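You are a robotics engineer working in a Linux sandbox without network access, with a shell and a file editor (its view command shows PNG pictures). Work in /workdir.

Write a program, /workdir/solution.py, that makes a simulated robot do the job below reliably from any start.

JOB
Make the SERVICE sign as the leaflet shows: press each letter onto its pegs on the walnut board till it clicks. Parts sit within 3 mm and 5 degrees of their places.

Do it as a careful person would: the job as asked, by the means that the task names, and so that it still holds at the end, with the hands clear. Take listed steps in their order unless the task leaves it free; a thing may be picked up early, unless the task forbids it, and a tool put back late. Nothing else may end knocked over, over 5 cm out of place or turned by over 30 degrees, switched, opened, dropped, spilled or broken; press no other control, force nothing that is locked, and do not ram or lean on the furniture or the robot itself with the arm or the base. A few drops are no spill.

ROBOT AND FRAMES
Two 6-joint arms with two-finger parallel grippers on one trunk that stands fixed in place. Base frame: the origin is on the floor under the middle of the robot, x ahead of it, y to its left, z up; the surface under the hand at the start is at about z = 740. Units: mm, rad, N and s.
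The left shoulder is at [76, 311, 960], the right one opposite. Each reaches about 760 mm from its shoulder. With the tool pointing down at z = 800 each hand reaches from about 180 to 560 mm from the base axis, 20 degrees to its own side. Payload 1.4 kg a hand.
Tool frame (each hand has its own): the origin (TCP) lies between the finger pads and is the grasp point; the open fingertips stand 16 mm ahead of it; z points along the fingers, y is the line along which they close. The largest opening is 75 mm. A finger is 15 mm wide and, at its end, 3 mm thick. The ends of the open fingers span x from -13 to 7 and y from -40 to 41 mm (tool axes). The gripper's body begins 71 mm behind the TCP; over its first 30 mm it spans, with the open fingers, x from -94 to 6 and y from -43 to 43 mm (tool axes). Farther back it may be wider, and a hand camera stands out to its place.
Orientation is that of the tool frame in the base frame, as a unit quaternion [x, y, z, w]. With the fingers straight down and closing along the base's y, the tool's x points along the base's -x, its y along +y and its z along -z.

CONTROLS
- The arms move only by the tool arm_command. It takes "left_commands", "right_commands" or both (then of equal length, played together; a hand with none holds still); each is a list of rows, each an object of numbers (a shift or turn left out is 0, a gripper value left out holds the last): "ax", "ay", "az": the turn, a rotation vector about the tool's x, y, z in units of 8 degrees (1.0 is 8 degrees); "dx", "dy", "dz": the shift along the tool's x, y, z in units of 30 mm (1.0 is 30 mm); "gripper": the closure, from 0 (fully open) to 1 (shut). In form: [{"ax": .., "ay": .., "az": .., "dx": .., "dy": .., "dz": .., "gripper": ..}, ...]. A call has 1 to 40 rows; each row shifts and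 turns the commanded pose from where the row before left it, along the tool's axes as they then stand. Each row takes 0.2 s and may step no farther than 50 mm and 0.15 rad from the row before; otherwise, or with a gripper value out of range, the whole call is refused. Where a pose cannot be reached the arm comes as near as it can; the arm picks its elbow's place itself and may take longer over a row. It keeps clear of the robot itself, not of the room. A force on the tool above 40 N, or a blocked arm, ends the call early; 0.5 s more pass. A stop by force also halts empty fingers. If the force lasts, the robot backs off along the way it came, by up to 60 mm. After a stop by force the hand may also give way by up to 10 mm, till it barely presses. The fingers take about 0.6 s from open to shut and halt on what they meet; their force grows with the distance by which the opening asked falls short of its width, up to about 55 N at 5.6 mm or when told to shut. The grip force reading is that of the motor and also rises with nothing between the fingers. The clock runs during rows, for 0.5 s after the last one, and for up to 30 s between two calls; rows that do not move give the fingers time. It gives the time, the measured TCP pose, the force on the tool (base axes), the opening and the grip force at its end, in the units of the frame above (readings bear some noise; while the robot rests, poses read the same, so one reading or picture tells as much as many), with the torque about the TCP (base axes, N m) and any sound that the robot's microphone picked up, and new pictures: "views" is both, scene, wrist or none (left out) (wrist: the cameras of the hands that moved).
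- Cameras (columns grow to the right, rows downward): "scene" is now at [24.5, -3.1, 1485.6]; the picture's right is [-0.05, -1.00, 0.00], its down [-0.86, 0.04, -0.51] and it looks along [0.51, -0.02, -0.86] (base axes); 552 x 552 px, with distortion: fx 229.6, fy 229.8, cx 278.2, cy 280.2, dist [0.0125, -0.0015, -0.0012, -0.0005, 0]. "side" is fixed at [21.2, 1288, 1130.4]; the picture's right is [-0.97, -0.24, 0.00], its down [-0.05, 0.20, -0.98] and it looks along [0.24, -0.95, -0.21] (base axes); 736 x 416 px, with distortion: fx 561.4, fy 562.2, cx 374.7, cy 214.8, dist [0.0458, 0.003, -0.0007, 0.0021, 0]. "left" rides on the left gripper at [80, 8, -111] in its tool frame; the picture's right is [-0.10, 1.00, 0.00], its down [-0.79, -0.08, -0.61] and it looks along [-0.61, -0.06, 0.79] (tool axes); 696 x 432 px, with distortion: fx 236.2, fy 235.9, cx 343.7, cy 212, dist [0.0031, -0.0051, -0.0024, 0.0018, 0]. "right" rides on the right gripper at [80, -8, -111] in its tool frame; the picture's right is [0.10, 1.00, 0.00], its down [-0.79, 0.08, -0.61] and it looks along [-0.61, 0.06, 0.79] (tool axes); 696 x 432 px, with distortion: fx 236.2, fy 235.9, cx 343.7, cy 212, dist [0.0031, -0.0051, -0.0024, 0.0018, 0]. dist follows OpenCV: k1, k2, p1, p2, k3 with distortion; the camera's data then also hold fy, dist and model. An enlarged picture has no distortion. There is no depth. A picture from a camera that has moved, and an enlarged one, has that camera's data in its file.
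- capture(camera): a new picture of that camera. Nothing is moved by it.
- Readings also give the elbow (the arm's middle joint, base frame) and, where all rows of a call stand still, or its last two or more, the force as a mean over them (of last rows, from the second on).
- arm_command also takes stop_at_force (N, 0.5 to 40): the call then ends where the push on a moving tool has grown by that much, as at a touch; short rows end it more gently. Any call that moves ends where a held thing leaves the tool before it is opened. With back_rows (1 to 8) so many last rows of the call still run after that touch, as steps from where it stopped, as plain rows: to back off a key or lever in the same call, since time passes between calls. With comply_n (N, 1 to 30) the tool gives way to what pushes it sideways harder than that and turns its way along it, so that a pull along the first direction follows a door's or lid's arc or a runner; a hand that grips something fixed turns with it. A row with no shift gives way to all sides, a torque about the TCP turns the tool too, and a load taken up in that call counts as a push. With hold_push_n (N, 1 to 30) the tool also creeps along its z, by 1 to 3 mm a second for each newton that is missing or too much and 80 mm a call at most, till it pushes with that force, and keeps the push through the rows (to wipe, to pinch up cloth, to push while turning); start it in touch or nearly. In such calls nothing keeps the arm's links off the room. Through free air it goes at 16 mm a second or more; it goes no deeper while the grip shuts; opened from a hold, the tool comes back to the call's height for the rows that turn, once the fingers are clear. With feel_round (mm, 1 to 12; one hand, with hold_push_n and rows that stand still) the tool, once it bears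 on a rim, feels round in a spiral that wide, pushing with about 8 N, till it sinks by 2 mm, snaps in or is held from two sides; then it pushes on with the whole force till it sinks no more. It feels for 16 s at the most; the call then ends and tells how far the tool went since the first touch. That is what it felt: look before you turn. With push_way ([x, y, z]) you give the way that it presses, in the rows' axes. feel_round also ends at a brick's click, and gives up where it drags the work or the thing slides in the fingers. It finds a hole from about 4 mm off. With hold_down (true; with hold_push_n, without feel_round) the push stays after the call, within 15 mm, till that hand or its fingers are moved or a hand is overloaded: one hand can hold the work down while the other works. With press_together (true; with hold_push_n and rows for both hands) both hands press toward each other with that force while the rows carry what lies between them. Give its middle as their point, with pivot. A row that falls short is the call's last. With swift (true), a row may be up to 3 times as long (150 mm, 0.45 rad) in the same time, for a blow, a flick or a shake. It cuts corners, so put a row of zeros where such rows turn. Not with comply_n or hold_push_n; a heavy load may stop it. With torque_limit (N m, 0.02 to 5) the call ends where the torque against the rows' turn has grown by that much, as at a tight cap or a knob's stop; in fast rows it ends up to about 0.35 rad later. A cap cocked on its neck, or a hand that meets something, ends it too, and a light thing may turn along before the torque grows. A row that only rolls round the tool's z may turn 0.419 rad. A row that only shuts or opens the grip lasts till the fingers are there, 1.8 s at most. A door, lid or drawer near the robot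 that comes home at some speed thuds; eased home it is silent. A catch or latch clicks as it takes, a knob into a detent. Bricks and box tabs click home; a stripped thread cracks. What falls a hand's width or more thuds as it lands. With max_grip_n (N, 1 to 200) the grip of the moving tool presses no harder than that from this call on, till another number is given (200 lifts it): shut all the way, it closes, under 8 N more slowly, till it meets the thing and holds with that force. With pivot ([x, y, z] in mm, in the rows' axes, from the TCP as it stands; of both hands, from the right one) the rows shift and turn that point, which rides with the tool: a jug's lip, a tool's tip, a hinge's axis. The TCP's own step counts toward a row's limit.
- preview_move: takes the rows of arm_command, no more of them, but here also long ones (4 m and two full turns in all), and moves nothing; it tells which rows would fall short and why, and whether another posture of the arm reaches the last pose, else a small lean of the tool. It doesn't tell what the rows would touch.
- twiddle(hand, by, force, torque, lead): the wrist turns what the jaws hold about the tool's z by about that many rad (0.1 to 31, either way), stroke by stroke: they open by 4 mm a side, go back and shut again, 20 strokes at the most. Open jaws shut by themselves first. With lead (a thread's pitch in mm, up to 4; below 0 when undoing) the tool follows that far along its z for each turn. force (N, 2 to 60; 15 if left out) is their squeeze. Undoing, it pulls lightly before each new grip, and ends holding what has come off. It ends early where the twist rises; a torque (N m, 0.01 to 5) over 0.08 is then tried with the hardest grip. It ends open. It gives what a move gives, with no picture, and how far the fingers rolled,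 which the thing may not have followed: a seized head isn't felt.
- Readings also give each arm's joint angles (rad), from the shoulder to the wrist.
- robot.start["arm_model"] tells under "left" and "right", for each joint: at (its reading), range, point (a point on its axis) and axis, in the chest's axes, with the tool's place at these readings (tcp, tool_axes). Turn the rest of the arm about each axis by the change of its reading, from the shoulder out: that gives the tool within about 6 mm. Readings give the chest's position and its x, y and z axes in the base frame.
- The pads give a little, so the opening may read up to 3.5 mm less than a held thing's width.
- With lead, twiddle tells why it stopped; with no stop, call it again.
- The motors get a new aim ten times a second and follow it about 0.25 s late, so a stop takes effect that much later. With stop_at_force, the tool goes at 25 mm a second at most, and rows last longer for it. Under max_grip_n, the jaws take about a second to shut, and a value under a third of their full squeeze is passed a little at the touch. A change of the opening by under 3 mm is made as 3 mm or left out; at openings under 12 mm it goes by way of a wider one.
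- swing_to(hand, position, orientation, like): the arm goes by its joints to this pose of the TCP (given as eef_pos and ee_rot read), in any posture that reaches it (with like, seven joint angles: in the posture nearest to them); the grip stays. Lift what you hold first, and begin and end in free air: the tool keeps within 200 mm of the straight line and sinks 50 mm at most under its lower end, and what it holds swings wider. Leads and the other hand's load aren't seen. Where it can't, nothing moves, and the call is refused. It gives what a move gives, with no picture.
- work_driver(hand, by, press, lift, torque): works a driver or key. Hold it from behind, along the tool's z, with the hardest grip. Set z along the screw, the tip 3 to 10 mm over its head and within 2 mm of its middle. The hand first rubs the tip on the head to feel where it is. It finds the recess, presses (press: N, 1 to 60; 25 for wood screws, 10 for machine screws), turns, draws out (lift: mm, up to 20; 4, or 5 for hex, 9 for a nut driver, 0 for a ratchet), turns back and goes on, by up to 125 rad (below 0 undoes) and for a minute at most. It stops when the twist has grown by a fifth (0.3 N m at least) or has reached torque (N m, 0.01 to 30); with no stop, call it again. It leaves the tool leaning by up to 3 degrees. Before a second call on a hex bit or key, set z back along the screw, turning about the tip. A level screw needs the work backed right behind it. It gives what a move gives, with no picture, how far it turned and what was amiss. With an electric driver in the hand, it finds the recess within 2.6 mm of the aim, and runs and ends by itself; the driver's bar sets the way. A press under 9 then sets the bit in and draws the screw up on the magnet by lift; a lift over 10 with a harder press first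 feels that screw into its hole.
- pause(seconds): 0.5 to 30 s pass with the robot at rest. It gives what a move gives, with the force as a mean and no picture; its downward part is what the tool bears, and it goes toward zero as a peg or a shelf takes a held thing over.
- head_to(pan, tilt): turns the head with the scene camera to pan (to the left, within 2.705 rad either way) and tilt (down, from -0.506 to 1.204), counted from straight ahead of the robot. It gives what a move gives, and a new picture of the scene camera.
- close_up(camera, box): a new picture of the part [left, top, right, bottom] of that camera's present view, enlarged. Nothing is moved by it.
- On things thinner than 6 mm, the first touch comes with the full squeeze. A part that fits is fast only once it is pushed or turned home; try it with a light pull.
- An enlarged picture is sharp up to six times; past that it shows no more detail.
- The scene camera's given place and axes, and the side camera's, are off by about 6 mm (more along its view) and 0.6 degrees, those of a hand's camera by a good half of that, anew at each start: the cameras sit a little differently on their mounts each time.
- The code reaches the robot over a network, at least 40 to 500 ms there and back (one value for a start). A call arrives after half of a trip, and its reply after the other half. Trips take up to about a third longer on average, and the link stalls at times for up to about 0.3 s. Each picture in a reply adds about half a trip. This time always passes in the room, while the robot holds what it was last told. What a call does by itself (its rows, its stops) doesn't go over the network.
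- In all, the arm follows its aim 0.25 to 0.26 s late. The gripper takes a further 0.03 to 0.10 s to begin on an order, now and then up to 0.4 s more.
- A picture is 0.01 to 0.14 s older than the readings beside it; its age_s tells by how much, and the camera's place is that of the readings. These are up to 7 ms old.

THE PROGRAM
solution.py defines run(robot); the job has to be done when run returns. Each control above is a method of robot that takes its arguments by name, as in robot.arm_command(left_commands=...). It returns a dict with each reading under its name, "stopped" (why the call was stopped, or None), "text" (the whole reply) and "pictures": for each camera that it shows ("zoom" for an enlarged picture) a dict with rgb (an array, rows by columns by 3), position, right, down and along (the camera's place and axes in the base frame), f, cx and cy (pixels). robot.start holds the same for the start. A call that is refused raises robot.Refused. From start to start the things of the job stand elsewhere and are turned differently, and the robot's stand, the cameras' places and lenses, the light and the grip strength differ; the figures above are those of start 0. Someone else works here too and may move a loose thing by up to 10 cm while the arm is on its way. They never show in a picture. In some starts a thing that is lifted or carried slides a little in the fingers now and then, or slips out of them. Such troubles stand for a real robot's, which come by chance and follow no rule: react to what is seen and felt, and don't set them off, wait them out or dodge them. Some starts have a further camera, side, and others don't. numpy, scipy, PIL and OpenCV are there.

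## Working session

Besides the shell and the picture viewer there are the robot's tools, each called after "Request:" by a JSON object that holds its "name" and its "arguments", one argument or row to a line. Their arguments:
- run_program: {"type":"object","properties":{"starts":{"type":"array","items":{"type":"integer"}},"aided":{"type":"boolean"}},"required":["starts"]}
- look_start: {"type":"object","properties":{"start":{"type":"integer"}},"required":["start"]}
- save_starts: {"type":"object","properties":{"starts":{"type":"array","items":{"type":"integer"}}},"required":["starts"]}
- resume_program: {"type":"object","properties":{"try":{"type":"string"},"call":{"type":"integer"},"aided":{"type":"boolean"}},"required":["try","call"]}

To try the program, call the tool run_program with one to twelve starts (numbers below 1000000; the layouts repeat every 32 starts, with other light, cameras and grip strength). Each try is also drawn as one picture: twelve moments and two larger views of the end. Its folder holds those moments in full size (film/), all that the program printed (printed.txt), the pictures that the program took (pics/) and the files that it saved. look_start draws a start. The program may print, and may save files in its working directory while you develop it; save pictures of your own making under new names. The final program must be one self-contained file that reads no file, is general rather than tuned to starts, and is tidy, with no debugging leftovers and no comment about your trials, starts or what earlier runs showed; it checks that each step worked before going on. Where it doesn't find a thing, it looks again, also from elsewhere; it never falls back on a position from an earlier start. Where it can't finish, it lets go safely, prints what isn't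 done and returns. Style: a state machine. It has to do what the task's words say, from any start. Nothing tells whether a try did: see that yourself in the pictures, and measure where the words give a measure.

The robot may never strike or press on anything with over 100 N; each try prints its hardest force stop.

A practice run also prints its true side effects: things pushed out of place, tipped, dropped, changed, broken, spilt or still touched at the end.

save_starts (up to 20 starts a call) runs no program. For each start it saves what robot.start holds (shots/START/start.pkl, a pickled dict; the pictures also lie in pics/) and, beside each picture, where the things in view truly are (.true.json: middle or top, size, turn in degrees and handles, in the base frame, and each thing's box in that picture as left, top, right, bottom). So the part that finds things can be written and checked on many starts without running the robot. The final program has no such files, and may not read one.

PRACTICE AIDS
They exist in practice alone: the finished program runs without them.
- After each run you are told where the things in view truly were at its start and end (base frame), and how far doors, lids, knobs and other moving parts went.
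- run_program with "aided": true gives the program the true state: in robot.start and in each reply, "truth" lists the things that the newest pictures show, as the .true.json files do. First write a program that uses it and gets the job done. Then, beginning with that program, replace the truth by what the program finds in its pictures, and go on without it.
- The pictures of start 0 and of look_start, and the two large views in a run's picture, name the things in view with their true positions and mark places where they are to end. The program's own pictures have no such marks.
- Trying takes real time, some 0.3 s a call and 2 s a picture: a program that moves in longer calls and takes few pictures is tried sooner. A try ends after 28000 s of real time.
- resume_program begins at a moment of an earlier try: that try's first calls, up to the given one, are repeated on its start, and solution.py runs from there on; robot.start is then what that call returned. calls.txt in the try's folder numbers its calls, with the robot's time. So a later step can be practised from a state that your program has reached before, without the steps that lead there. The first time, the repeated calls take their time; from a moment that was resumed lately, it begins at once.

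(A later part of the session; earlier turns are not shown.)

```bash
cd /workdir; cat src/p4_view.py src/p5_find.py
```

```text
# ---------------------------------------------------------------- measuring in pictures

class View:
    """One picture with its camera."""

    def __init__(self, picture):
        self.rgb = np.asarray(picture['rgb'], np.float32)
        self.size = np.array(self.rgb.shape[1::-1])
        self.focal = np.array([picture['f'], picture.get('fy', picture['f'])])
        self.centre = np.array([picture['cx'], picture['cy']])
        self.lens = picture.get('dist', np.zeros(5))
        axes = np.array([picture['right'], picture['down'], picture['along']]).T
        self.pose = pose(Rotation.from_matrix(axes).as_matrix(), picture['position'])
        red, green, blue = cv2.GaussianBlur(self.rgb, (0, 0), 0.6).transpose(2, 0, 1)
        grey = self.rgb @ np.float32([0.5, 0.35, 0.15])
        self.channels = np.dstack([0.2 * np.sqrt(grey + 4), 2 * np.log((red + 6) / (green + 6)),
                                   (green - 1.2 * blue) / 60, -np.log(grey + 20)])
        self.hidden = np.zeros(grey.shape, np.float32)

    def pixels(self, points):
        """Pixels of points that are given in the camera's frame."""
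        x, y = np.moveaxis(points[..., :2] / np.maximum(points[..., 2:], 1), -1, 0)
        k1, k2, p1, p2, k3 = self.lens
        r = np.minimum(x * x + y * y, 4)
        gain = 1 + r * (k1 + r * (k2 + r * k3))
        bent = [x * gain + 2 * p1 * x * y + p2 * (r + 2 * x * x), y * gain + p1 * (r + 2 * y * y) + 2 * p2 * x * y]
        return np.stack(bent, -1) * self.focal + self.centre

    def margin(self, pixels):
        return np.minimum(pixels, self.size - 1 - pixels).min(-1)

    def sample(self, image, pixels):
        flat = np.float32(pixels).reshape(len(pixels), -1, 2)
        values = cv2.remap(image, flat, None, cv2.INTER_LINEAR, borderMode=cv2.BORDER_REPLICATE)
        return values.reshape(pixels.shape[:-1] + image.shape[2:])

    def hide(self, corners):
        """Ignore from now on what lies behind this convex body, given in the camera's frame."""
        hull = cv2.convexHull(np.int32(self.pixels(corners)))
        cv2.fillConvexPoly(self.hidden, hull, 1)
        cv2.polylines(self.hidden, [hull], True, 1, 7)

    def shows(self, pixels):
        return (self.margin(pixels) > 4) & (self.sample(self.hidden, pixels) < 0.5)

    def box(self, points, border):
        """The part of the picture that holds these points, for a close-up; None if they are out of view."""
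        pixels = self.pixels(points)
        low, high = np.maximum(pixels.min(0) - border, 0), np.minimum(pixels.max(0) + border, self.size)
        return [int(v) for v in (*low, *high)] if (high - low).min() > 20 else None

    def project(self, frame, edges):
        """Pixels of the edge points of a thing at this frame, and their outward directions in the picture."""
        pixels = self.pixels(apply(frame, edges.points))
        along = unit(self.pixels(apply(frame, edges.points + 0.2 * edges.tangents)) - pixels)
        across = along[:, ::-1] * (1, -1)
        outward = self.pixels(apply(frame, edges.points + 0.2 * edges.normals)) - pixels
        return pixels, across * np.sign((outward * across).sum(1, keepdims=True))

    def profiles(self, edges, pixels, across, steps):
        """Each edge's own channel at these steps across it."""
        values = self.sample(self.channels, pixels[..., None, :] + across[..., None, :] * steps[:, None])
        return values[np.arange(len(values)), ..., edges.channels]

    def seek(self, frame, edges, reach):
        """For each edge point: how many pixels outward the edge lies, and how strong it is (0 if not seen)."""
        pixels, across = self.project(frame, edges)
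        along = across[:, ::-1] * (1, -1)
        steps = np.arange(-np.ceil(reach) - 3, np.ceil(reach) + 3.1, 0.5)
        profile = np.mean([self.profiles(edges, pixels + k * along, across, steps) for k in (-1.2, 0, 1.2)], 0)
        fall = -2 * gaussian_filter1d(profile, 1.6, axis=1, order=1)
        rows = np.arange(len(fall))
        peak = 6 + np.argmax((fall * (1 - 0.3 * (steps / (reach + 1)) ** 2))[:, 6:-6], 1)
        before, top, after = (fall[rows, peak + k] for k in (-1, 0, 1))
        found = steps[peak] + 0.25 * np.clip((before - after) / np.minimum(before - 2 * top + after, -1e-9), -2, 2)
        sound = (np.abs(found) < reach + 0.5) & (top > 0.015)
        return pixels, across, found, top * sound


@dataclass
class Fit:
    frame: np.ndarray
    information: np.ndarray
    share: float


def slide(view, frame, edges, steps, blur, count=1):
    """Of these small steps of the thing, those few that put most of its edges on edges in the picture."""
    edges = edges[view.shows(view.pixels(apply(frame, edges.points)))]
    if len(edges.points) < 12:
        return [frame]
    edges = edges[::1 + len(edges.points) // 150]
    pivot = shift(*edges.points.mean(0))
    frames = frame @ pivot @ pose(Rotation.from_rotvec(steps[:, 3:]).as_matrix(), steps[:, :3]) @ inverse(pivot)
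    width = blur * view.focal[0] / np.maximum(apply(frame, edges.points)[:, 2], 50)
    across = view.project(frame, edges)[1] * np.maximum(width, 1)[:, None]
    scores = []
    for some in np.array_split(frames, 1 + len(frames) // 4000):
        pixels = view.pixels(apply(some, edges.points)).swapaxes(0, 1)
        sides = view.profiles(edges, pixels, across[:, None], np.array([-1.0, 1.0]))
        scores.extend((np.clip(sides[..., 0] - sides[..., 1], -0.25, 0.5) * view.shows(pixels)).mean(0))
    scores, best = np.array(scores), []
    for _ in range(count):
        best.append(scores.argmax())
        scores[np.linalg.norm((steps - steps[best[-1]]) * (1, 1, 1, 30, 30, 30), axis=1) < 2 * blur] = -1
    return frames[best]


def grid_steps(x=None, y=None, z=None, roll=None, pitch=None, yaw=None):
    """All combinations of steps; each range is given as (largest, spacing)."""
    axes = [np.arange(-r[0], r[0] + r[1] / 2, r[1]) if r else [0.0] for r in (x, y, z, roll, pitch, yaw)]
    return np.stack(np.meshgrid(*axes), -1).reshape(-1, 6)


def fit(view, frame, model, spread, reach=3.0, expected=None):
    """Refine the frame of a thing in the camera's frame by its edges.

    model gives the edges that show from an eye point; spread is how far the frame may plausibly be
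    from the expected one, along and about its own axes; reach is how far off its edges may be, in mm.
    """
    expected = frame if expected is None else expected
    prior = np.diag(np.asarray(spread, float) ** -2)
    probes = np.diag([0.01] * 3 + [1e-4] * 3)
    information, share = np.zeros((6, 6)), 0.0
    for narrowing in (1, 0.6, 0.3, 0, 0):
        edges = model(inverse(frame)[:3, 3])
        edges = edges[view.shows(view.pixels(apply(frame, edges.points)))]
        if len(edges.points) < 12:
            return Fit(frame, np.zeros((6, 6)), 0.0)
        scale = view.focal[0] / np.median(apply(frame, edges.points)[:, 2])
        grain = max(0.35, 0.13 * scale)
        span = max(4 * grain, narrowing * reach * scale)
        pixels, across, found, strength = view.seek(frame, edges, span)
        slopes = np.stack([((view.pixels(apply(nudge(frame, p), edges.points)) - pixels) * across).sum(1) / p.sum()
                           for p in probes], 1)
        trust = np.minimum(strength / 0.08, 1) ** 2 / grain ** 2 / max(1, len(found) / 30)
        pull, step = offset(frame, expected), np.zeros(6)
        for tolerance in np.linspace(span, max(0.2 * span, 2.5 * grain), 6):
            weights = trust / (1 + ((found - slopes @ step) / tolerance) ** 2) ** 2
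            information = slopes.T @ (slopes * weights[:, None])
            step = np.linalg.solve(information + prior, slopes.T @ (weights * found) + prior @ pull)
        frame = nudge(frame, step)
        share = np.mean((strength > 0) & (np.abs(found - slopes @ step) < 2 * grain))
    return Fit(frame, information, share)


# ---------------------------------------------------------------- finding things

AREA = (150, -720), (1000, 720)  # corners of the part of the room that is mapped


def seat(index):
    """Frame of a letter that is home, in the board's frame."""
    return shift(PLACES[index][1], 0, SEAT_HEIGHT)


def peg_edges(pegs, eye):
    """Points on the outlines of the pegs' bright caps as seen from the eye."""
    feet = np.c_[pegs, np.zeros(len(pegs))]
    ray = unit(feet + (0, 0, PEG_HEIGHT) - eye)[:, None]
    side = unit(np.cross(ray, (0, 0, 1)))
    angles = radians(np.arange(15, 360, 30))[:, None]
    normals = np.cos(angles) * side + np.sin(angles) * np.cross(side, ray)
    rings = unit(normals * (1, 1, 0))[:, :, None] * PEG_RINGS[:, :1] + PEG_RINGS[:, 1:] * (0, 0, 1)
    outermost = (rings * normals[:, :, None]).sum(-1).argmax(-1)
    points = np.take_along_axis(rings, outermost[..., None, None], 2)[:, :, 0] + feet[:, None]
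    return Edges.of(*(part.reshape(-1, 3) for part in (points, np.cross(normals, ray), normals)), BRASS)


def board_model(count):
    """The edges of the board, its bare pegs and its first so many letters."""
    x, y = BOARD_HALF[:2]
    points, tangents, normals = edge_samples(np.array([(-x, -y), (x, -y), (x, y), (-x, y)]), 4.0)
    rim = Edges.of(points, tangents, normals, WALNUT)[np.abs(points[:, 1]) > 28]
    filled, pegs = range(count), np.array([peg for place in PLACES[count:] for peg in place[2]])

    def model(eye):
        facing = (unit(eye - rim.points) * rim.normals).sum(1)
        wall = rim[facing > 0.15]
        parts = [rim[facing < -0.02], Edges.of(wall.points, wall.tangents, wall.normals, BRIGHT)]
        edges = Edges.join(parts + [peg_edges(pegs, eye)] if len(pegs) else parts)
        for i in filled:
            back, shape = inverse(seat(i)), SHAPES[PLACES[i][0]]
            edges = edges[~shape.hides(apply(back, edges.points), apply(back, eye[None])[0])]
        return Edges.join([edges] + [SHAPES[PLACES[i][0]].rim.moved(seat(i)) for i in filled])
    return model


class Chart:
    """Pictures laid flat on a level plane: rows run along the base's y, columns along its x."""
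    CELL = 2.0

    def __init__(self, views, low, high, height):
        self.low, self.height, self.views = np.array(low, float), height, views
        self.points = lattice(*(np.arange(a, b, self.CELL) for a, b in zip(low, high))) + (0, 0, height)
        self.channels = np.zeros(self.points.shape[:2] + (4,), np.float32)
        self.source = np.zeros(self.points.shape[:2], int)
        best = np.zeros(self.points.shape[:2])
        for index, view in enumerate(views):
            local = apply(inverse(view.pose), self.points)
            pixels = view.pixels(local)
            quality = np.minimum(view.margin(pixels), 60) * view.focal[0] * (local[..., 2] > 20) * view.shows(pixels)
            better = quality > best
            self.channels[better] = view.sample(view.channels, pixels)[better]
            self.source[better], best[better] = index, quality[better]
        self.seen = best > 0

    def cell(self, point):
        """Row and column of a point."""
        index = np.rint((np.asarray(point)[..., :2] - self.low) / self.CELL).astype(int)
        return tuple(np.moveaxis(np.clip(index[..., ::-1], 0, np.array(self.seen.shape) - 1), -1, 0))

    def patches(self, mask):
        """The base-frame points of each connected patch of a mask, largest first."""
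        count, labels, stats, _ = cv2.connectedComponentsWithStats(np.uint8(mask & self.seen))
        order = 1 + np.argsort(-stats[1:, cv2.CC_STAT_AREA])
        return [self.points[labels == i][:, :2] for i in order[:8]]

    def strokes(self):
        """How much each cell stands out as part of something bright and narrow, from 0 to 1."""
        light = -self.channels[..., DARK]
        light = np.where(self.seen, light, np.median(light[self.seen]))
        ground = cv2.morphologyEx(cv2.medianBlur(light, 5), cv2.MORPH_OPEN, disc(22 / self.CELL))
        return np.clip((light - cv2.blur(ground, (15, 15)) - 0.25) / 0.7, 0, 1) * self.seen


def disc(radius):
    return cv2.getStructuringElement(cv2.MORPH_ELLIPSE, (2 * int(radius) + 1,) * 2)


def standardised(rows):
    return unit(rows - rows.mean(-1, keepdims=True))


class Stencils:
    """Every shape at every turn, to be laid over a chart."""
    HALF, PLAY = 25, 10

    def __init__(self):
        steps = np.arange(-self.HALF, self.HALF + 1) * Chart.CELL
        grid = lattice(steps, steps)
        self.inside = np.linalg.norm(grid, axis=-1) <= steps[-1]
        self.points = grid[self.inside]
        self.kinds, self.yaws = list(SHAPES), radians(np.arange(0, 360, 6))
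        turned = grid @ about(2, self.yaws)[:, None]
        masks = [[cv2.GaussianBlur(np.float32(m), (0, 0), 0.8)[self.inside] for m in SHAPES[kind].covers(turned)]
                 for kind in self.kinds]
        self.masks = standardised(np.array(masks))

    def match(self, strokes, row, column):
        """Near this cell, the best (score, kind, yaw, row, column) of each kind, best first."""
        size = self.HALF + self.PLAY
        patch = cv2.getRectSubPix(strokes, (2 * size + 1,) * 2, (float(column), float(row)))
        windows = np.lib.stride_tricks.sliding_window_view(patch, self.inside.shape)[..., self.inside]
        scores = self.masks @ standardised(windows.reshape(-1, len(self.points))).T
        found = []
        for kind, table in zip(self.kinds, scores):
            yaw, i, j = np.unravel_index(table.argmax(), (len(self.yaws),) + windows.shape[:2])
            found.append((table.max(), kind, self.yaws[yaw], row + i - self.PLAY, column + j - self.PLAY))
        return sorted(found, reverse=True)

    def likeness(self, view, frame, kind):
        """Correlation of the picture with the shape's face at this frame in the camera's frame."""
        pixels = view.pixels(apply(frame, self.points))
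        shown = view.shows(pixels)
        light = view.sample(view.channels, pixels)[shown, BRIGHT]
        face = SHAPES[kind].covers(self.points)[shown]
        if face.sum() < 40:
            return 0.0
        top = np.median(light[face])
        return standardised(np.clip(light, 0.75 * top, top)) @ standardised(face * 1.0)


STENCILS = Stencils()


@dataclass(eq=False)
class Letter:
    kind: str
    frame: np.ndarray
    face_down: bool = False

    @property
    def shape(self):
        return SHAPES[self.kind]

    @property
    def name(self):
        return self.kind[-1]

    @property
    def turned(self):
        return self.face_down or self.kind == 'lying I'

    @property
    def middle(self):
        return self.frame[:3, 3]

    @property
    def box(self):
        return self.frame @ shift(z=-self.shape.half[2]), self.shape.half


def hide_letters(views, letters):
    for view in views:
        for letter in letters:
            view.hide(apply(inverse(view.pose) @ letter.frame, letter.shape.corners))


def find_letters(chart, spread):
    """The letters that a chart shows, in the base frame; spread is how far off their height and tilt may be."""
    strokes = np.float32(chart.strokes())
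    density = cv2.GaussianBlur(strokes, (0, 0), 16 / chart.CELL)
    peaks = (density == cv2.dilate(density, disc(8))) & (density > 0.08)
    found = []
    for row, column in np.argwhere(peaks):
        guesses = STENCILS.match(strokes, row, column)
        for score, kind, yaw, i, j in guesses[:3]:
            if score < max(0.62, guesses[0][0] - 0.12):
                break
            cell = chart.cell(chart.low + chart.CELL * np.array([j, i]))
            view, point = chart.views[chart.source[cell]], chart.points[cell]
            ray = point - view.pose[:3, 3]
            point = point + ray / ray[2] * (SHAPES[kind].thickness - 19)
            guess = inverse(view.pose) @ pose(about(2, yaw), point)
            result = fit(view, guess, SHAPES[kind].edges, spread, 4.0)
            likeness = STENCILS.likeness(view, result.frame, kind)
            if result.share > 0.6 and likeness > 0.7:
                found.append((likeness + 0.3 * result.share, Letter(kind, view.pose @ result.frame)))
    letters = []
    for score, letter in sorted(found, key=lambda pair: -pair[0]):
        if all(np.linalg.norm((letter.middle - other.middle)[:2]) > 32 for other in letters):
            letters.append(letter)
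    return letters


def find_board(chart):
    """Rough frame of the board: the reddish oblong of its size. None if there is none."""
    redness = cv2.medianBlur(chart.channels[..., WALNUT].copy(), 5)
    mask = np.uint8(redness > np.median(redness[chart.seen]) + 0.45)
    mask = cv2.morphologyEx(cv2.morphologyEx(mask, cv2.MORPH_CLOSE, disc(6)), cv2.MORPH_OPEN, disc(14))
    for patch in chart.patches(mask > 0):
        middle, sizes, angle = cv2.minAreaRect(np.float32(patch))
        if abs(max(sizes) - 2 * BOARD_HALF[0]) < 80 and abs(min(sizes) - 2 * BOARD_HALF[1]) < 40:
            yaw = radians(angle + 90 * (sizes[1] > sizes[0])) % np.pi - np.pi
            return pose(about(2, yaw), (*middle, BOARD_Z))
    return None


def find_leaflet(chart):
    """The box round the leaflet, which leans back from its foot on the table. None if there is none."""
    light = -chart.channels[..., DARK]
    mask = np.uint8(light > np.median(light[chart.seen]) + 0.4)
    mask = cv2.morphologyEx(cv2.morphologyEx(mask, cv2.MORPH_CLOSE, disc(1)), cv2.MORPH_OPEN, disc(2))
    for patch in chart.patches(mask > 0):
        columns = np.unique(patch[:, 1])
        foot = np.array([(patch[patch[:, 1] == y, 0].min(), y) for y in columns])
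        best = np.zeros(len(foot), bool)
        for slope in np.linspace(-0.6, 0.6, 121):
            depth = foot[:, 0] - slope * foot[:, 1]
            on_line = np.abs(depth - np.sort(depth)[len(depth) // 3]) < 4
            best = on_line if on_line.sum() > best.sum() else best
        if best.sum() > 100 and abs(np.ptp(foot[best, 1]) - 2 * LEAFLET_HALF[1]) < 110:
            slope, depth = np.polyfit(foot[best, 1], foot[best, 0], 1)
            y = (foot[best, 1].min() + foot[best, 1].max()) / 2
            frame = pose(about(2, -np.arctan(slope)) @ about(1, LEAFLET_LEAN), (depth + slope * y, y, TABLE_Z))
            if np.ptp(patch[:, 0]) > 60 and frame[0, 3] > 450:
                return frame @ shift(LEAFLET_HALF[0] - 6, 0, LEAFLET_HALF[2]), LEAFLET_HALF + (0, 15, 10)
    return None


def find_spots(chart, letters):
    """Points of the table's plane that have only bare table top, or one of these letters, around them."""
    colour = cv2.blur(chart.channels, (3, 3))
    middle = np.abs(chart.points[..., 1]) < 400
    usual = np.median(colour[middle & chart.seen], 0)
    alike = (np.abs(colour - usual)[..., [WALNUT, DARK]] < (0.2, 0.5)).all(-1) & chart.seen
    bare = cv2.morphologyEx(np.uint8(alike), cv2.MORPH_CLOSE, disc(2))
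    for letter in letters:
        cv2.circle(bare, [int(v) for v in chart.cell(letter.middle)[::-1]], int(66 / chart.CELL), 1, -1)
    grid = lattice(np.arange(250, 660, 30.0), np.arange(-570, 571, 30.0)).reshape(-1, 3)
    return grid[cv2.distanceTransform(bare, cv2.DIST_L2, 5)[chart.cell(grid)] * chart.CELL > 60]


def shows_holes(view, frame, x, z):
    """Whether the I at this frame in the camera's frame shows its two dark holes along the line (x, z)."""
    spots = np.array([[(x, y + along, z) for along in (-1, 0, 1)] for y in (-20, 20, -30, -10, 10, 30)])
    light = view.sample(view.rgb, view.pixels(apply(frame, spots))).mean((1, 2))
    note('holes', light)
    return light[:2].mean() < 0.8 * light[2:].mean()


def track_letter(view, frame, shape, steps, spread):
    """Fit of a letter that should be near this frame in the camera's frame."""
    guesses = slide(view, frame, shape.edges(inverse(frame)[:3, 3]), steps, 2.0, 6)
    fits = [fit(view, guess, shape.edges, spread, 3.0, frame) for guess in guesses]
    return max(fits, key=lambda one: one.share - 0.01 * np.sum((offset(frame, one.frame) / spread) ** 2))


def track_board(view, frame, count, slack):
    """Fit of the board that should be within slack (mm) of this frame in the camera's frame."""
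    model, spread = board_model(count), np.r_[[slack] * 3, [slack / 300] * 3]
    edges = model(inverse(frame)[:3, 3])
    steps = grid_steps((slack, slack / 6), (slack, slack / 8), (slack / 2, slack / 2), yaw=(slack / 160, slack / 1000))
    guess = slide(view, frame, edges, steps, 1.5 + slack / 8)[0]
    if slack > 10:
        guess = fit(view, guess, lambda eye: edges[edges.channels != BRASS], spread, slack / 3).frame
        guess = slide(view, guess, edges, grid_steps((slack, 1.0), (4, 2)), 1.5)[0]
    return fit(view, guess, model, spread, 3.0)


def measure_board(views):
    """The board's frame from the head camera's pictures, and the error of that camera's pose that it reveals."""
    rough = find_board(Chart(views, *AREA, BOARD_Z))
    if rough is None:
        raise Setback('the board is not seen')
    view = views[2]
    result = track_board(view, inverse(view.pose) @ rough, 0, 24)
    note('head board', result.share)
    if result.share < 0.5:
        raise Setback('the board is not seen clearly')
    upright = view.pose.copy()
    upright[:3, :3] = level(view.pose @ result.frame, 0)[:3, :3] @ result.frame[:3, :3].T
    ray = (upright @ result.frame)[:3, 3] - upright[:3, 3]
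    upright[:3, 3] += ray * (BOARD_Z - upright[2, 3] - ray[2]) / ray[2]
    return level(upright @ result.frame, BOARD_Z), inverse(view.pose) @ upright


def find_again(view, letter, slack):
    """The kind and the fit of a letter that should lie within slack (mm) of its frame; None if it does not."""
    flat = grid_steps((slack, 2), (slack, 2), (slack / 3, slack / 3), yaw=(0.15, 0.05)), 0.04
    tilted = grid_steps((slack, 3), (slack, 3), (12, 6), (0.36, 0.18), (0.36, 0.18), (0.12, 0.12)), 0.2
    found = []
    for steps, tilt in (flat, tilted):
        for kind in (kind for kind in SHAPES if kind[-1] == letter.name):
            guess = inverse(view.pose) @ letter.frame @ shift(z=SHAPES[kind].thickness - letter.shape.thickness)
            result = track_letter(view, guess, SHAPES[kind], steps, (20, 20, slack / 3, tilt, tilt, 0.3))
            likeness = STENCILS.likeness(view, result.frame, kind)
            note('letter', kind, round(result.share, 2), round(likeness, 2), offset(guess, result.frame) * DEG)
            if result.share > 0.72 and likeness > 0.6 and abs(offset(guess, result.frame)[2]) < 24:
                found.append((result.share + likeness, kind, result))
        found.sort(key=lambda one: -one[0])
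        if found and found[0][0] > 1.6:
            break
    return found[0][1:] if found else None
```

```bash
cd /workdir; cat src/p6_arm.py src/p7_plan.py
```

```text
# ---------------------------------------------------------------- the arms

OPEN, EMPTY = 75.0, 8.0  # fingers that shut to less than EMPTY hold nothing
FINGER_EDGE = np.array([(-21.8, 0, -3), (-5.3, 0, 16.1), (6, 0, 16), (6, 2.7, 16), (6, 7.5, -11), (6, 11.2, -20)])
FINGER_PROFILE = np.array([(6, 3, 16), (-5.3, 3, 16), (6, 5, 4), (-16, 5, 4), (6, 8, -10), (-27, 8, -10),
                           (6, 13, -25), (-34, 13, -25)])  # x, thickness, z


def finger_corners(opening):
    """Corner points of each of the two fingers, in the tool's frame."""
    one = np.vstack([FINGER_PROFILE * (1, 0, 1), FINGER_PROFILE]) + (0, opening / 2, 0)
    return one, one * (1, -1, 1)


def finger_edges():
    """The outline of the open fingers as their hand camera sees it."""
    corners = FINGER_EDGE + (0, OPEN / 2, 0)
    normals = [(0, -1, 0), (0, -1, 0), (0, 0, 1), (0, 1, 0), (0, 1, 0)]
    parts = []
    for a, b, normal, count in zip(corners, corners[1:], normals, (10, 5, 3, 10, 8)):
        points = a + np.outer((np.arange(count) + 1) / (count + 1), b - a)
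        for mirror in ((1, 1, 1), (1, -1, 1)):
            tangents, outward = (np.tile(v * np.array(mirror), (count, 1)) for v in (unit(b - a), normal))
            parts.append(Edges.of(points * mirror, tangents, outward, DARK))
    return Edges.join(parts)


def eased(count):
    """Shares of a way in so many steps, starting and ending slowly."""
    t = np.arange(1, count + 1) / count
    return t - 0.7 * np.sin(2 * np.pi * t) / (2 * np.pi)


class Arm:
    """One arm with its camera, and a running estimate of how its readings differ from the truth.

    The estimate holds six joint zeros, a step of the arm's base and a step of the tool that is
    valid near the latest look only. All poses that go in and out are true ones, except for
    `reading` and `aim`.
    """
    STIFFNESS = np.array([75e3, 75e3, 70e3, 13e3, 13e3, 13e3])  # N mm per rad
    LOCAL = np.r_[[1.5] * 3, radians([0.4] * 3)]
    SPREAD = np.r_[radians([1.2, 1.5, 1.5, 2, 2, 3]), 8, 8, 5, radians([0.4] * 3), LOCAL]

    def __init__(self, robot, side):
        self.robot, self.side, self.reply = robot, side, robot.start
        self.kin = Kinematics(robot.start, side)
        self.aim, self.snapped = self.reading, False
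        self.held = None  # the frame of the letter in the fingers, in the tool's frame
        self.lens = View(robot.start['pictures'][side] if side in robot.start['pictures']
                         else robot.capture(camera=side)['pictures'][side])
        self.mount = inverse(self.reading) @ self.lens.pose
        self.errors, self.covariance = np.zeros(18), np.diag(self.SPREAD ** 2)
        self.looked_at = self.kin.joints(self.reading)[0]
        self.home = pose(about(2, 1.3 * SIDES[side]) @ DOWN, self.kin.base + (60, 220 * SIDES[side], 40))

    # -- readings

    @property
    def reading(self):
        rotation = Rotation.from_quat(self.reply[self.side + '_ee_rot']).as_matrix()
        return pose(rotation, self.reply[self.side + '_eef_pos'])

    @property
    def opening(self):
        return self.reply[self.side + '_opening']

    @property
    def force(self):
        return np.array(self.reply[self.side + '_contact_force'])

    @property
    def tool(self):
        return self.tool_at(self.kin.joints(self.reading)[0], self.errors)

    def stand(self, errors):
        return nudge(shift(*self.kin.base), errors[6:12]) @ shift(*-self.kin.base)

    def tool_at(self, q, errors):
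        return nudge(self.stand(errors) @ self.kin.forward(q + errors[:6]), errors[12:])

    def joints_for(self, tools):
        """Joint readings at true poses, and the least room left to a limit there, roughly in mm."""
        local = inverse(nudge(np.eye(4), self.errors[12:]))
        q, stretch = self.kin.joints(inverse(self.stand(self.errors)) @ tools @ local)
        q = q - self.errors[:6]
        room = np.minimum(q - self.kin.limits[:, 0], self.kin.limits[:, 1] - q).min(-1)
        return q, np.minimum(np.minimum(stretch, 120 * (q[..., 2] - self.kin.crook - 0.15)), 150 * room)

    def reading_for(self, tools):
        return self.kin.forward(self.joints_for(tools)[0])

    # -- looking

    def picture(self, points=None, border=14):
        """A picture of the hand camera, enlarged to these base-frame points, with the fingers masked."""
        camera = self.tool @ self.mount
        box = None if points is None else self.lens.box(apply(inverse(camera), points), border)
        if box is None:
            view = View(self.robot.capture(camera=self.side)['pictures'][self.side])
        else:
            view = View(self.robot.close_up(camera=self.side, box=box)['pictures']['zoom'])
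        view.pose = camera
        for finger in finger_corners(self.opening):
            view.hide(apply(inverse(self.mount), finger))
        return view

    def find_fingers(self):
        """Measure where the camera sits on the hand, from the outline of the open fingers."""
        edges, nominal = finger_edges(), inverse(self.mount)
        box = self.lens.box(apply(nominal, edges.points), 26)
        view = View(self.robot.close_up(camera=self.side, box=box)['pictures']['zoom'])
        guess = slide(view, nominal, edges, grid_steps((9, 1), (8, 1), (9, 3)), 1.0)[0]
        result = fit(view, guess, lambda eye: edges, np.r_[2.5, 2.5, 3.5, radians([0.25] * 3)], 2.0, nominal)
        if result.share > 0.7:
            self.mount = inverse(result.frame)
        return result.share > 0.7

    def learn(self, result, believed, spread):
        """Take in a fit of a thing that is believed to be at a frame within a spread; returns its best frame."""
        q = self.kin.joints(self.reading)[0]
        keep = np.r_[np.ones(12), np.full(6, 0.98 * np.exp(-np.linalg.norm(q - self.looked_at) / 1.5))]
        self.looked_at, start = q, self.errors * keep
        covariance = self.covariance * np.outer(keep, keep) + np.diag((1 - keep ** 2) * self.SPREAD ** 2)
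        doubt = np.diag(np.asarray(spread, float) ** 2)
        noise = doubt + np.linalg.inv(result.information + np.diag([1e-3] * 3 + [10.0] * 3))

        def miss(errors):
            return offset(believed, self.tool_at(q, errors) @ self.mount @ result.frame)

        errors = start
        for _ in range(3):
            now = miss(errors)
            slopes = np.stack([(miss(errors + probe) - now) / 1e-5 for probe in 1e-5 * np.eye(18)], 1)
            gain = covariance @ slopes.T @ np.linalg.inv(slopes @ covariance @ slopes.T + noise)
            errors = start - gain @ (now + slopes @ (start - errors))
        self.errors, self.covariance = errors, (np.eye(18) - gain @ slopes) @ covariance
        return nudge(believed, doubt @ np.linalg.solve(noise, miss(errors)))

    # -- moving

    def follow(self, aims, opening=None, lag=25):
        """Send the arm through these aims, one row each. It has to end within lag (mm) of the last."""
        rows = []
        for before, aim in zip([self.aim, *aims], aims):
            step = offset(before, aim)
            values = np.r_[step[:3] / 30, np.degrees(step[3:]) / 8]
            rows.append(dict(zip(('dx', 'dy', 'dz', 'ax', 'ay', 'az'), values.tolist())))
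        if opening is not None:
            rows[0]['gripper'] = float(np.clip(1 - opening / OPEN, 0, 1))
        for first in range(0, len(rows), 40):
            self.reply = self.robot.arm_command(**{self.side + '_commands': rows[first:first + 40]})
            self.aim = aims[min(first + 40, len(rows)) - 1]
            self.snapped |= 'snap' in str(self.reply.get('heard'))
            short = 'out of reach' in self.reply['text'] or distance(self.aim, self.reading)[0] > lag
            trouble = self.reply['stopped'] or short and 'it fell short'
            if trouble:
                self.aim = self.reading
            if self.held is not None and self.opening < EMPTY:
                self.held, trouble = None, 'the letter slipped out'
            if trouble:
                raise Setback(f'{self.side} arm: {trouble}')

    def line_to(self, aim, stride=25.0):
        step = offset(self.aim, aim)
        count = np.ceil(1.7 * max(np.linalg.norm(step[:3]) / stride, np.linalg.norm(step[3:]) / 0.13, 0.01))
        return [nudge(self.aim, share * step) for share in eased(int(count))]

    def corrected(self, target, gain=1.0):
        """The aim, changed by as much as the tool is off this target."""
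        return nudge(self.aim, gain * offset(self.reading, self.reading_for(target)))

    def move(self, target, opening=None, stride=25.0):
        self.follow(self.line_to(self.corrected(target), stride), opening)

    def settle(self, target, tolerance, tries=4):
        """Work the tool onto a target against the joints' friction, which is strongest up and down."""
        for _ in range(tries):
            apart = np.linalg.norm((self.tool - target)[:3, 3] * (1, 1, 0.4))
            if apart < tolerance and distance(self.tool, target)[1] < tolerance / 60:
                break
            self.follow(self.line_to(self.corrected(target, 0.85), 8))

    def sink(self, target, near, patience=3, stride=3.0):
        """Lower the tool onto a target in short steps that keep it right over it and bear only lightly on
        what it meets. Ends near the target or where the tool sinks no more; returns the height that is left."""
        deepest = self.aim[2, 3] - self.reading[2, 3] - stride - 5
        height, stalls = self.tool[2, 3] - target[2, 3], 0
        while height > near and stalls < patience:
            aim = self.corrected(raised(target, max(height - stride, 0)), 0.9)
            aim[2, 3] = max(aim[2, 3], self.reading[2, 3] + deepest)
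            self.follow(self.line_to(aim, 4))
            before, height = height, self.tool[2, 3] - target[2, 3]
            stalls = 0 if before - height > 1 else stalls + 1
            note('   sink', (self.tool - target)[:3, 3], self.force)
        return height

    def grip(self, opening):
        self.follow([self.aim] * 2, opening)

    def give(self, q, point):
        """How far each joint's aim has to lie beyond it per newton that a point of the tool pushes down."""
        heights = apply(self.kin.forward(q + 1e-5 * np.eye(7, 6)), point[None])[:, 0, 2]
        return (heights[6] - heights[:6]) / 1e-5 / self.STIFFNESS

    def press(self, point):
        """Push straight down with a point of the tool, harder and harder till something snaps, and ease off."""
        rest, load = self.kin.joints(self.aim)[0], 0.0
        give = self.give(self.kin.joints(self.reading)[0], point)
        while not self.snapped and self.force[2] < 32 and load < 50:
            more = np.clip(34 - self.force[2], 2, 12 if load < 12 else 4)
            self.follow(self.kin.forward(rest + np.outer(load + more * eased(3), give)), lag=200)
            load += more
            note('   press', round(load, 1), self.tool[:3, 3], self.force)
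        self.follow(self.kin.forward(rest + np.outer(load * (1 - eased(8)), give)))


# ---------------------------------------------------------------- planning

HOVER = 55.0       # height over a grip from which the hand looks, and at which letters travel
PITCHES = (-24, -12, 0, 10, 20, 28, 35, 42, 48)
STEEP_PITCHES = (-32, 52, 56)
TURN_OVER = (-28, 44)


@dataclass(frozen=True)
class Grip:
    """Where the fingers meet a letter, in its frame, and the direction in which they close.

    Only a snug grip serves to put the letter on its pegs. In a rough one it may turn as the fingers shut.
    """
    x: float
    y: float
    degrees: float
    width: float
    style: str = 'snug'
    gap: float = 9.0

    @property
    def opening(self):
        return min(self.width + 2 * self.gap, OPEN)

    @property
    def cost(self):
        return {'snug': 0, 'tight': 1.5, 'rough': 2 + self.width / 100}[self.style]

    def tool(self, thickness, flipped, pitch):
        """The tool's pose in the letter's frame, with the fingers leaning away from the camera by pitch."""
        lean = about(1, -radians(pitch)) @ DOWN
        x, z = np.meshgrid(np.linspace(0, 1, 12), np.linspace(-14, 16, 31))
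        pad = np.stack([6 - x * (11.3 + 0.86 * (16 - z)), 0 * x, z], -1).reshape(-1, 3) @ lean.T
        floor = min(np.interp(pitch, (48, 56), (3, 10)), thickness - 7)
        height = floor - thickness - pad[:, 2].min()
        touching = pad[pad[:, 2] + height < 0, 0]
        heading = pose(about(2, radians(self.degrees - 90 + 180 * flipped)), (self.x, self.y, 0))
        return heading @ pose(lean, (-touching.mean(), 0, height))


GRIPS = {
    'S': [Grip(-0.3, 15, 32, 46), Grip(0.3, -15, 32, 46), Grip(0, 0, 90, 72, 'tight')],
    'E': [Grip(-2, 0, 0, 40), Grip(0, 0, 90, 72, 'tight')],
    'R': [Grip(-0.8, 13, 0, 47.4), Grip(-16, 0, 90, 72, 'tight')],
    'V': [Grip(16.8, 24, -14.7, 14, gap=4.5), Grip(-16.8, 24, 14.7, 14, gap=4.5)],
    'I': [Grip(0, 0, 0, 14), Grip(0, 0, 90, 72, 'tight')],
    'C': [Grip(-17.5, 0, 0, 14), Grip(0, 0, 90, 71.6, 'tight')],
    'lying I': [Grip(0, 0, 0, 19), Grip(0, 0, 90, 72, 'tight')],
}

# Where the fingertips press a letter home: (x, y, directions of the line between them, their opening).
ANY_WAY = range(0, 180, 15)
PRESSES = {'S': (0, 0, ANY_WAY, 0), 'E': (-1, 0, ANY_WAY, 0), 'R': (-12, -2, ANY_WAY, 0), 'V': (0, 13, [0], 25),
           'I': (0, 0, ANY_WAY, 0), 'C': (-11, -19, ANY_WAY, 0)}


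def rough_grips(shape):
    """Grips right across a letter, from all sides, wherever its two walls are fairly square to the fingers."""
    for degrees in range(0, 180, 8):
        heading = about(2, radians(degrees))
        rim = shape.rim.moved(pose(heading.T))
        for along in range(-28, 29, 7):
            apart = np.abs(rim.points[:, 1] - along)
            walls, band = rim[apart < 4], rim.points[apart < 13, 0]
            order = np.argsort(walls.points[:, 0])
            if len(order) < 4 or np.ptp(band) > 65:
                continue
            if min(-walls.normals[order[:2], 0].max(), walls.normals[order[-2:], 0].min()) > 0.81:
                x, y, _ = heading @ ((band.min() + band.max()) / 2, along, 0)
                yield Grip(x, y, degrees, np.ptp(band), 'rough', 7)


@dataclass
class Hold:
    """A way to hold a letter: the tool's pose in the letter's frame."""
    arm: Arm
    grip: Grip
    flipped: bool
    pitch: float
    tool: np.ndarray

    @property
    def effort(self):
        return 1 + self.grip.cost + (self.pitch / 60) ** 2


@dataclass
class Leg:
    """One pick of a letter; it ends on the table at `stage` or, without one, on the board or turned over."""
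    letter: Letter
    hold: Hold
    stage: np.ndarray
    cost: float


def hand_points(side, opening):
    """Points on the hand in the tool's frame, each with the room that it needs."""
    fingers = np.vstack(finger_corners(opening))
    body = [(x, y, z) for x, z in ((-60, -42), (-94, -60), (6, -60), (-94, -100), (6, -100), (-94, -140))
            for y in (-45, -15, 15, 45)]
    camera = [(x, 8 * SIDES[side] + y, z) for x, z in ((64, -103), (86, -103), (99, -117), (80, -131))
              for y in (-22, 0, 22)]
    return np.vstack([fingers, body, camera]), np.r_[[2.0] * len(fingers), [7.0] * len(body), [4.0] * len(camera)]


class Room:
    """Boxes that the arms keep clear of."""

    def __init__(self, boxes):
        self.backs = inverse(np.array([frame for frame, _ in boxes]))
        self.halves = np.array([half for _, half in boxes])

    def gaps(self, points):
        local = np.einsum('bij,...j->...bi', self.backs[:, :3, :3], points) + self.backs[:, :3, 3]
        beyond = np.abs(local) - self.halves
        return (np.linalg.norm(np.maximum(beyond, 0), axis=-1) + np.minimum(beyond.max(-1), 0)).min(-1)

    def clearance(self, arm, tools, opening, load=np.zeros((0, 3))):
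        """For each tool pose, the least spare room round the arm, the hand and points of its load."""
        points, needs = hand_points(arm.side, opening)
        hand = apply(tools, np.vstack([points, load]))
        hand = np.minimum(self.gaps(hand), hand[..., 2] - TABLE_Z) - np.r_[needs, [3.0] * len(load)]
        q = arm.joints_for(tools)[0]
        as_read = Room([STAND]).gaps(apply(arm.kin.forward(q), points)) - needs - 7
        elbow, joint, link = arm.kin.chain(q + arm.errors[:6])
        wrist = apply(link, np.array([(0, 0, 0), (-50, 0, -10), (-100, 0, 0)]))
        limbs = np.concatenate([wrist, np.stack([joint, (joint + elbow) / 2], -2)], -2)
        limbs = self.gaps(apply(arm.stand(arm.errors), limbs)) - 48
        return np.concatenate([hand, as_read, limbs], -1).min(-1)

    def admits(self, arm, tools, opening, hover):
        """Whether the hand is clear of everything at these poses and on its way straight up from them."""
        way = np.array([raised(tools, height) for height in np.linspace(0, hover, 5)])
        return self.clearance(arm, way, opening).min() > 0


def reach_cost(arm, tools, hover):
    room = np.minimum(arm.joints_for(tools)[1], arm.joints_for(raised(tools, hover))[1])
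    return np.where(room > 3, 0.8 * np.exp(-np.abs(room) / 10), np.inf)


class Planner:
    """Finds the cheapest chain of picks that brings a letter to its place, or turns it over."""

    def __init__(self, arms, room, letter, goal, failures):
        """goal is the letter's frame when it is home; failures are the holds that did not work on it."""
        self.arms, self.room, self.letter, self.failures = arms, room, letter, failures
        self.goal = None if letter.turned else goal
        self.holds = self.holds_with(GRIPS[letter.kind], PITCHES)

    def holds_with(self, grips, pitches):
        thickness = self.letter.shape.thickness
        return [Hold(arm, grip, flipped, pitch, grip.tool(thickness, flipped, pitch))
                for grip in grips for flipped in (False, True) for pitch in pitches for arm in self.arms]

    def effort(self, hold):
        alike = [one for one in self.failures if (one.arm, one.grip) == (hold.arm, hold.grip)]
        return hold.effort + sum(0.3 + 0.7 * (one.pitch == hold.pitch) for one in alike)

    def add_rough_holds(self):
        """For a letter that is hard to get at: add the best few rough holds that fit it where it lies."""
        grips = [*GRIPS[self.letter.kind], *rough_grips(self.letter.shape)]
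        holds = self.holds_with(grips, PITCHES + STEEP_PITCHES)
        tools = self.letter.frame @ np.array([hold.tool for hold in holds])
        reach = {arm: reach_cost(arm, tools, HOVER) for arm in self.arms}
        costs = np.array([reach[hold.arm][k] + self.effort(hold) for k, hold in enumerate(holds)])
        best = (holds[k] for k in np.argsort(costs) if np.isfinite(costs[k]))
        self.holds += islice((hold for hold in best if self.is_clear(hold, self.letter.frame)), 12)

    def sweep(self, hold, last):
        """The tool's poses in the letter's frame that a pick with this hold takes in."""
        if last and self.goal is None:
            return np.array([hold.grip.tool(self.letter.shape.thickness, hold.flipped, pitch) for pitch in TURN_OVER])
        return hold.tool[None]

    def is_clear(self, hold, frame, last=False):
        return self.room.admits(hold.arm, frame @ self.sweep(hold, last), hold.grip.opening, HOVER)

    def ending(self, hold):
        """What it costs to do the last pick with this hold."""
        if self.goal is None:
            return 0 if hold.grip.style == 'tight' and hold.pitch == 20 else np.inf
        tool = self.goal @ hold.tool
        if hold.grip.style != 'snug' or not self.room.admits(hold.arm, tool, hold.grip.width + 8, 30):
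            return np.inf
        return reach_cost(hold.arm, tool, 30) + (hold.pitch / 26) ** 4

    def costs(self, frames, last, usable):
        table = np.full((len(frames), len(self.holds)), np.inf)
        for k in np.flatnonzero(usable):
            hold = self.holds[k]
            table[:, k] = reach_cost(hold.arm, frames[:, None] @ self.sweep(hold, last), HOVER).max(1)
        return table

    def first_leg(self, stages, stage_costs):
        """The first pick of the best chain, or None; stages are frames at which the letter may be set down."""
        ending = np.array([self.ending(hold) for hold in self.holds])
        effort = np.array([self.effort(hold) for hold in self.holds])
        frames = np.concatenate([self.letter.frame[None], stages])
        final = self.costs(frames, True, np.isfinite(ending)) + ending + effort
        reach = self.costs(frames, False, np.ones(len(self.holds)))
        for _ in range(1500):
            chain, cost = self.cheapest(final, reach, effort, np.r_[np.inf, stage_costs])
            if not np.isfinite(cost):
                break
            blocked = [(i, k, last) for i, k, last in chain if not self.is_clear(self.holds[k], frames[i], last)]
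            if not blocked:
                return Leg(self.letter, self.holds[chain[0][1]], frames[chain[1][0]] if chain[1:] else None, cost)
            for i, k, last in blocked:
                (final if last else reach)[i, k] = np.inf
        return None

    @staticmethod
    def cheapest(final, reach, effort, parking):
        """The best chain of up to three picks, as (frame, hold, whether last) at each pick and set-down."""
        levels = [(final, None)]
        for _ in range(2):
            onward = reach + (levels[-1][0].min(1) + parking)[:, None]
            levels.append((reach + onward.min(0) + effort, onward.argmin(0)))
        best = int(np.argmin([table[0].min() for table, _ in levels]))
        chain, at = [], 0
        for table, stage in levels[best::-1]:
            k = table[at].argmin()
            chain.append((at, k, stage is None))
            if stage is not None:
                at = stage[k]
                chain.append((at, k, False))
        return chain, levels[best][0][0].min()


def press_pose(arm, room, frame, kind):
    """The tool's pose for pressing the letter at this frame, the point of it that touches, and the opening."""
    x, y, directions, opening = PRESSES[kind]
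    options = []
    for degrees in (one + flip for one in directions for flip in (-90, 90)):
        for pitch in PITCHES:
            tip = np.array([np.clip(pitch, -5.3, 6), 0, 16])
            tool = frame @ pose(about(2, radians(degrees)) @ about(1, -radians(pitch)) @ DOWN, (x, y, 0)) @ shift(*-tip)
            strain = np.linalg.norm(arm.give(arm.joints_for(tool)[0], tip)[3:])
            options.append((reach_cost(arm, tool, 20) + 150 * strain + 0.4 * distance(arm.tool, tool)[1], tool, tip))
    for cost, tool, tip in sorted(options, key=lambda option: option[0]):
        if np.isfinite(cost) and room.clearance(arm, raised(tool, 6), opening) > 0:
            return tool, tip, opening
    raise Setback(f'the {arm.side} hand cannot reach the {kind} to press it')


def free_path(arm, room, target, opening, load=np.zeros((0, 3))):
    """Tool poses from here to the target: straight in the joints, or bowed up and out to clear things."""
    start, end = arm.joints_for(arm.tool)[0], arm.joints_for(target)[0]
    probe = arm.kin.forward(start + np.linspace(0, 1, 21)[:, None] * (end - start))
    steps = np.array([distance(a, b) for a, b in zip(probe, probe[1:])]).max(0) * 20
    best, best_spare = None, -np.inf
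    for up, out in sorted(((u, o) for u in (0, 15, 35, 70, 120) for o in (0, -40, 40, 90, 150)), key=np.linalg.norm):
        count = int(1.7 * max((steps[0] + np.pi * np.hypot(up, out)) / 46, steps[1] / 0.135)) + 2
        shares = np.r_[0, np.sort(np.r_[eased(count), np.linspace(0.02, 0.98, 25)])]
        bow = pose(position=np.sin(np.pi * shares)[:, None] * (out, 0, up))
        tools = bow @ arm.tool_at(start + shares[:, None] * (end - start), arm.errors)
        gap, play = room.clearance(arm, tools, opening, load), arm.joints_for(tools)[1]
        wanted = np.minimum(np.interp(shares, (0, 0.2, 0.8, 1), (gap[0] - 1, 8, 8, gap[-1] - 1)), 8)
        spare = min((gap - wanted).min(), 5 * (play.min() - min(play[0] - 0.5, play[-1] - 0.5, 3)))
        if spare > best_spare:
            best, best_spare = tools[np.searchsorted(shares, eased(count))], spare
        if spare >= 0:
            break
    return best, best_spare
```

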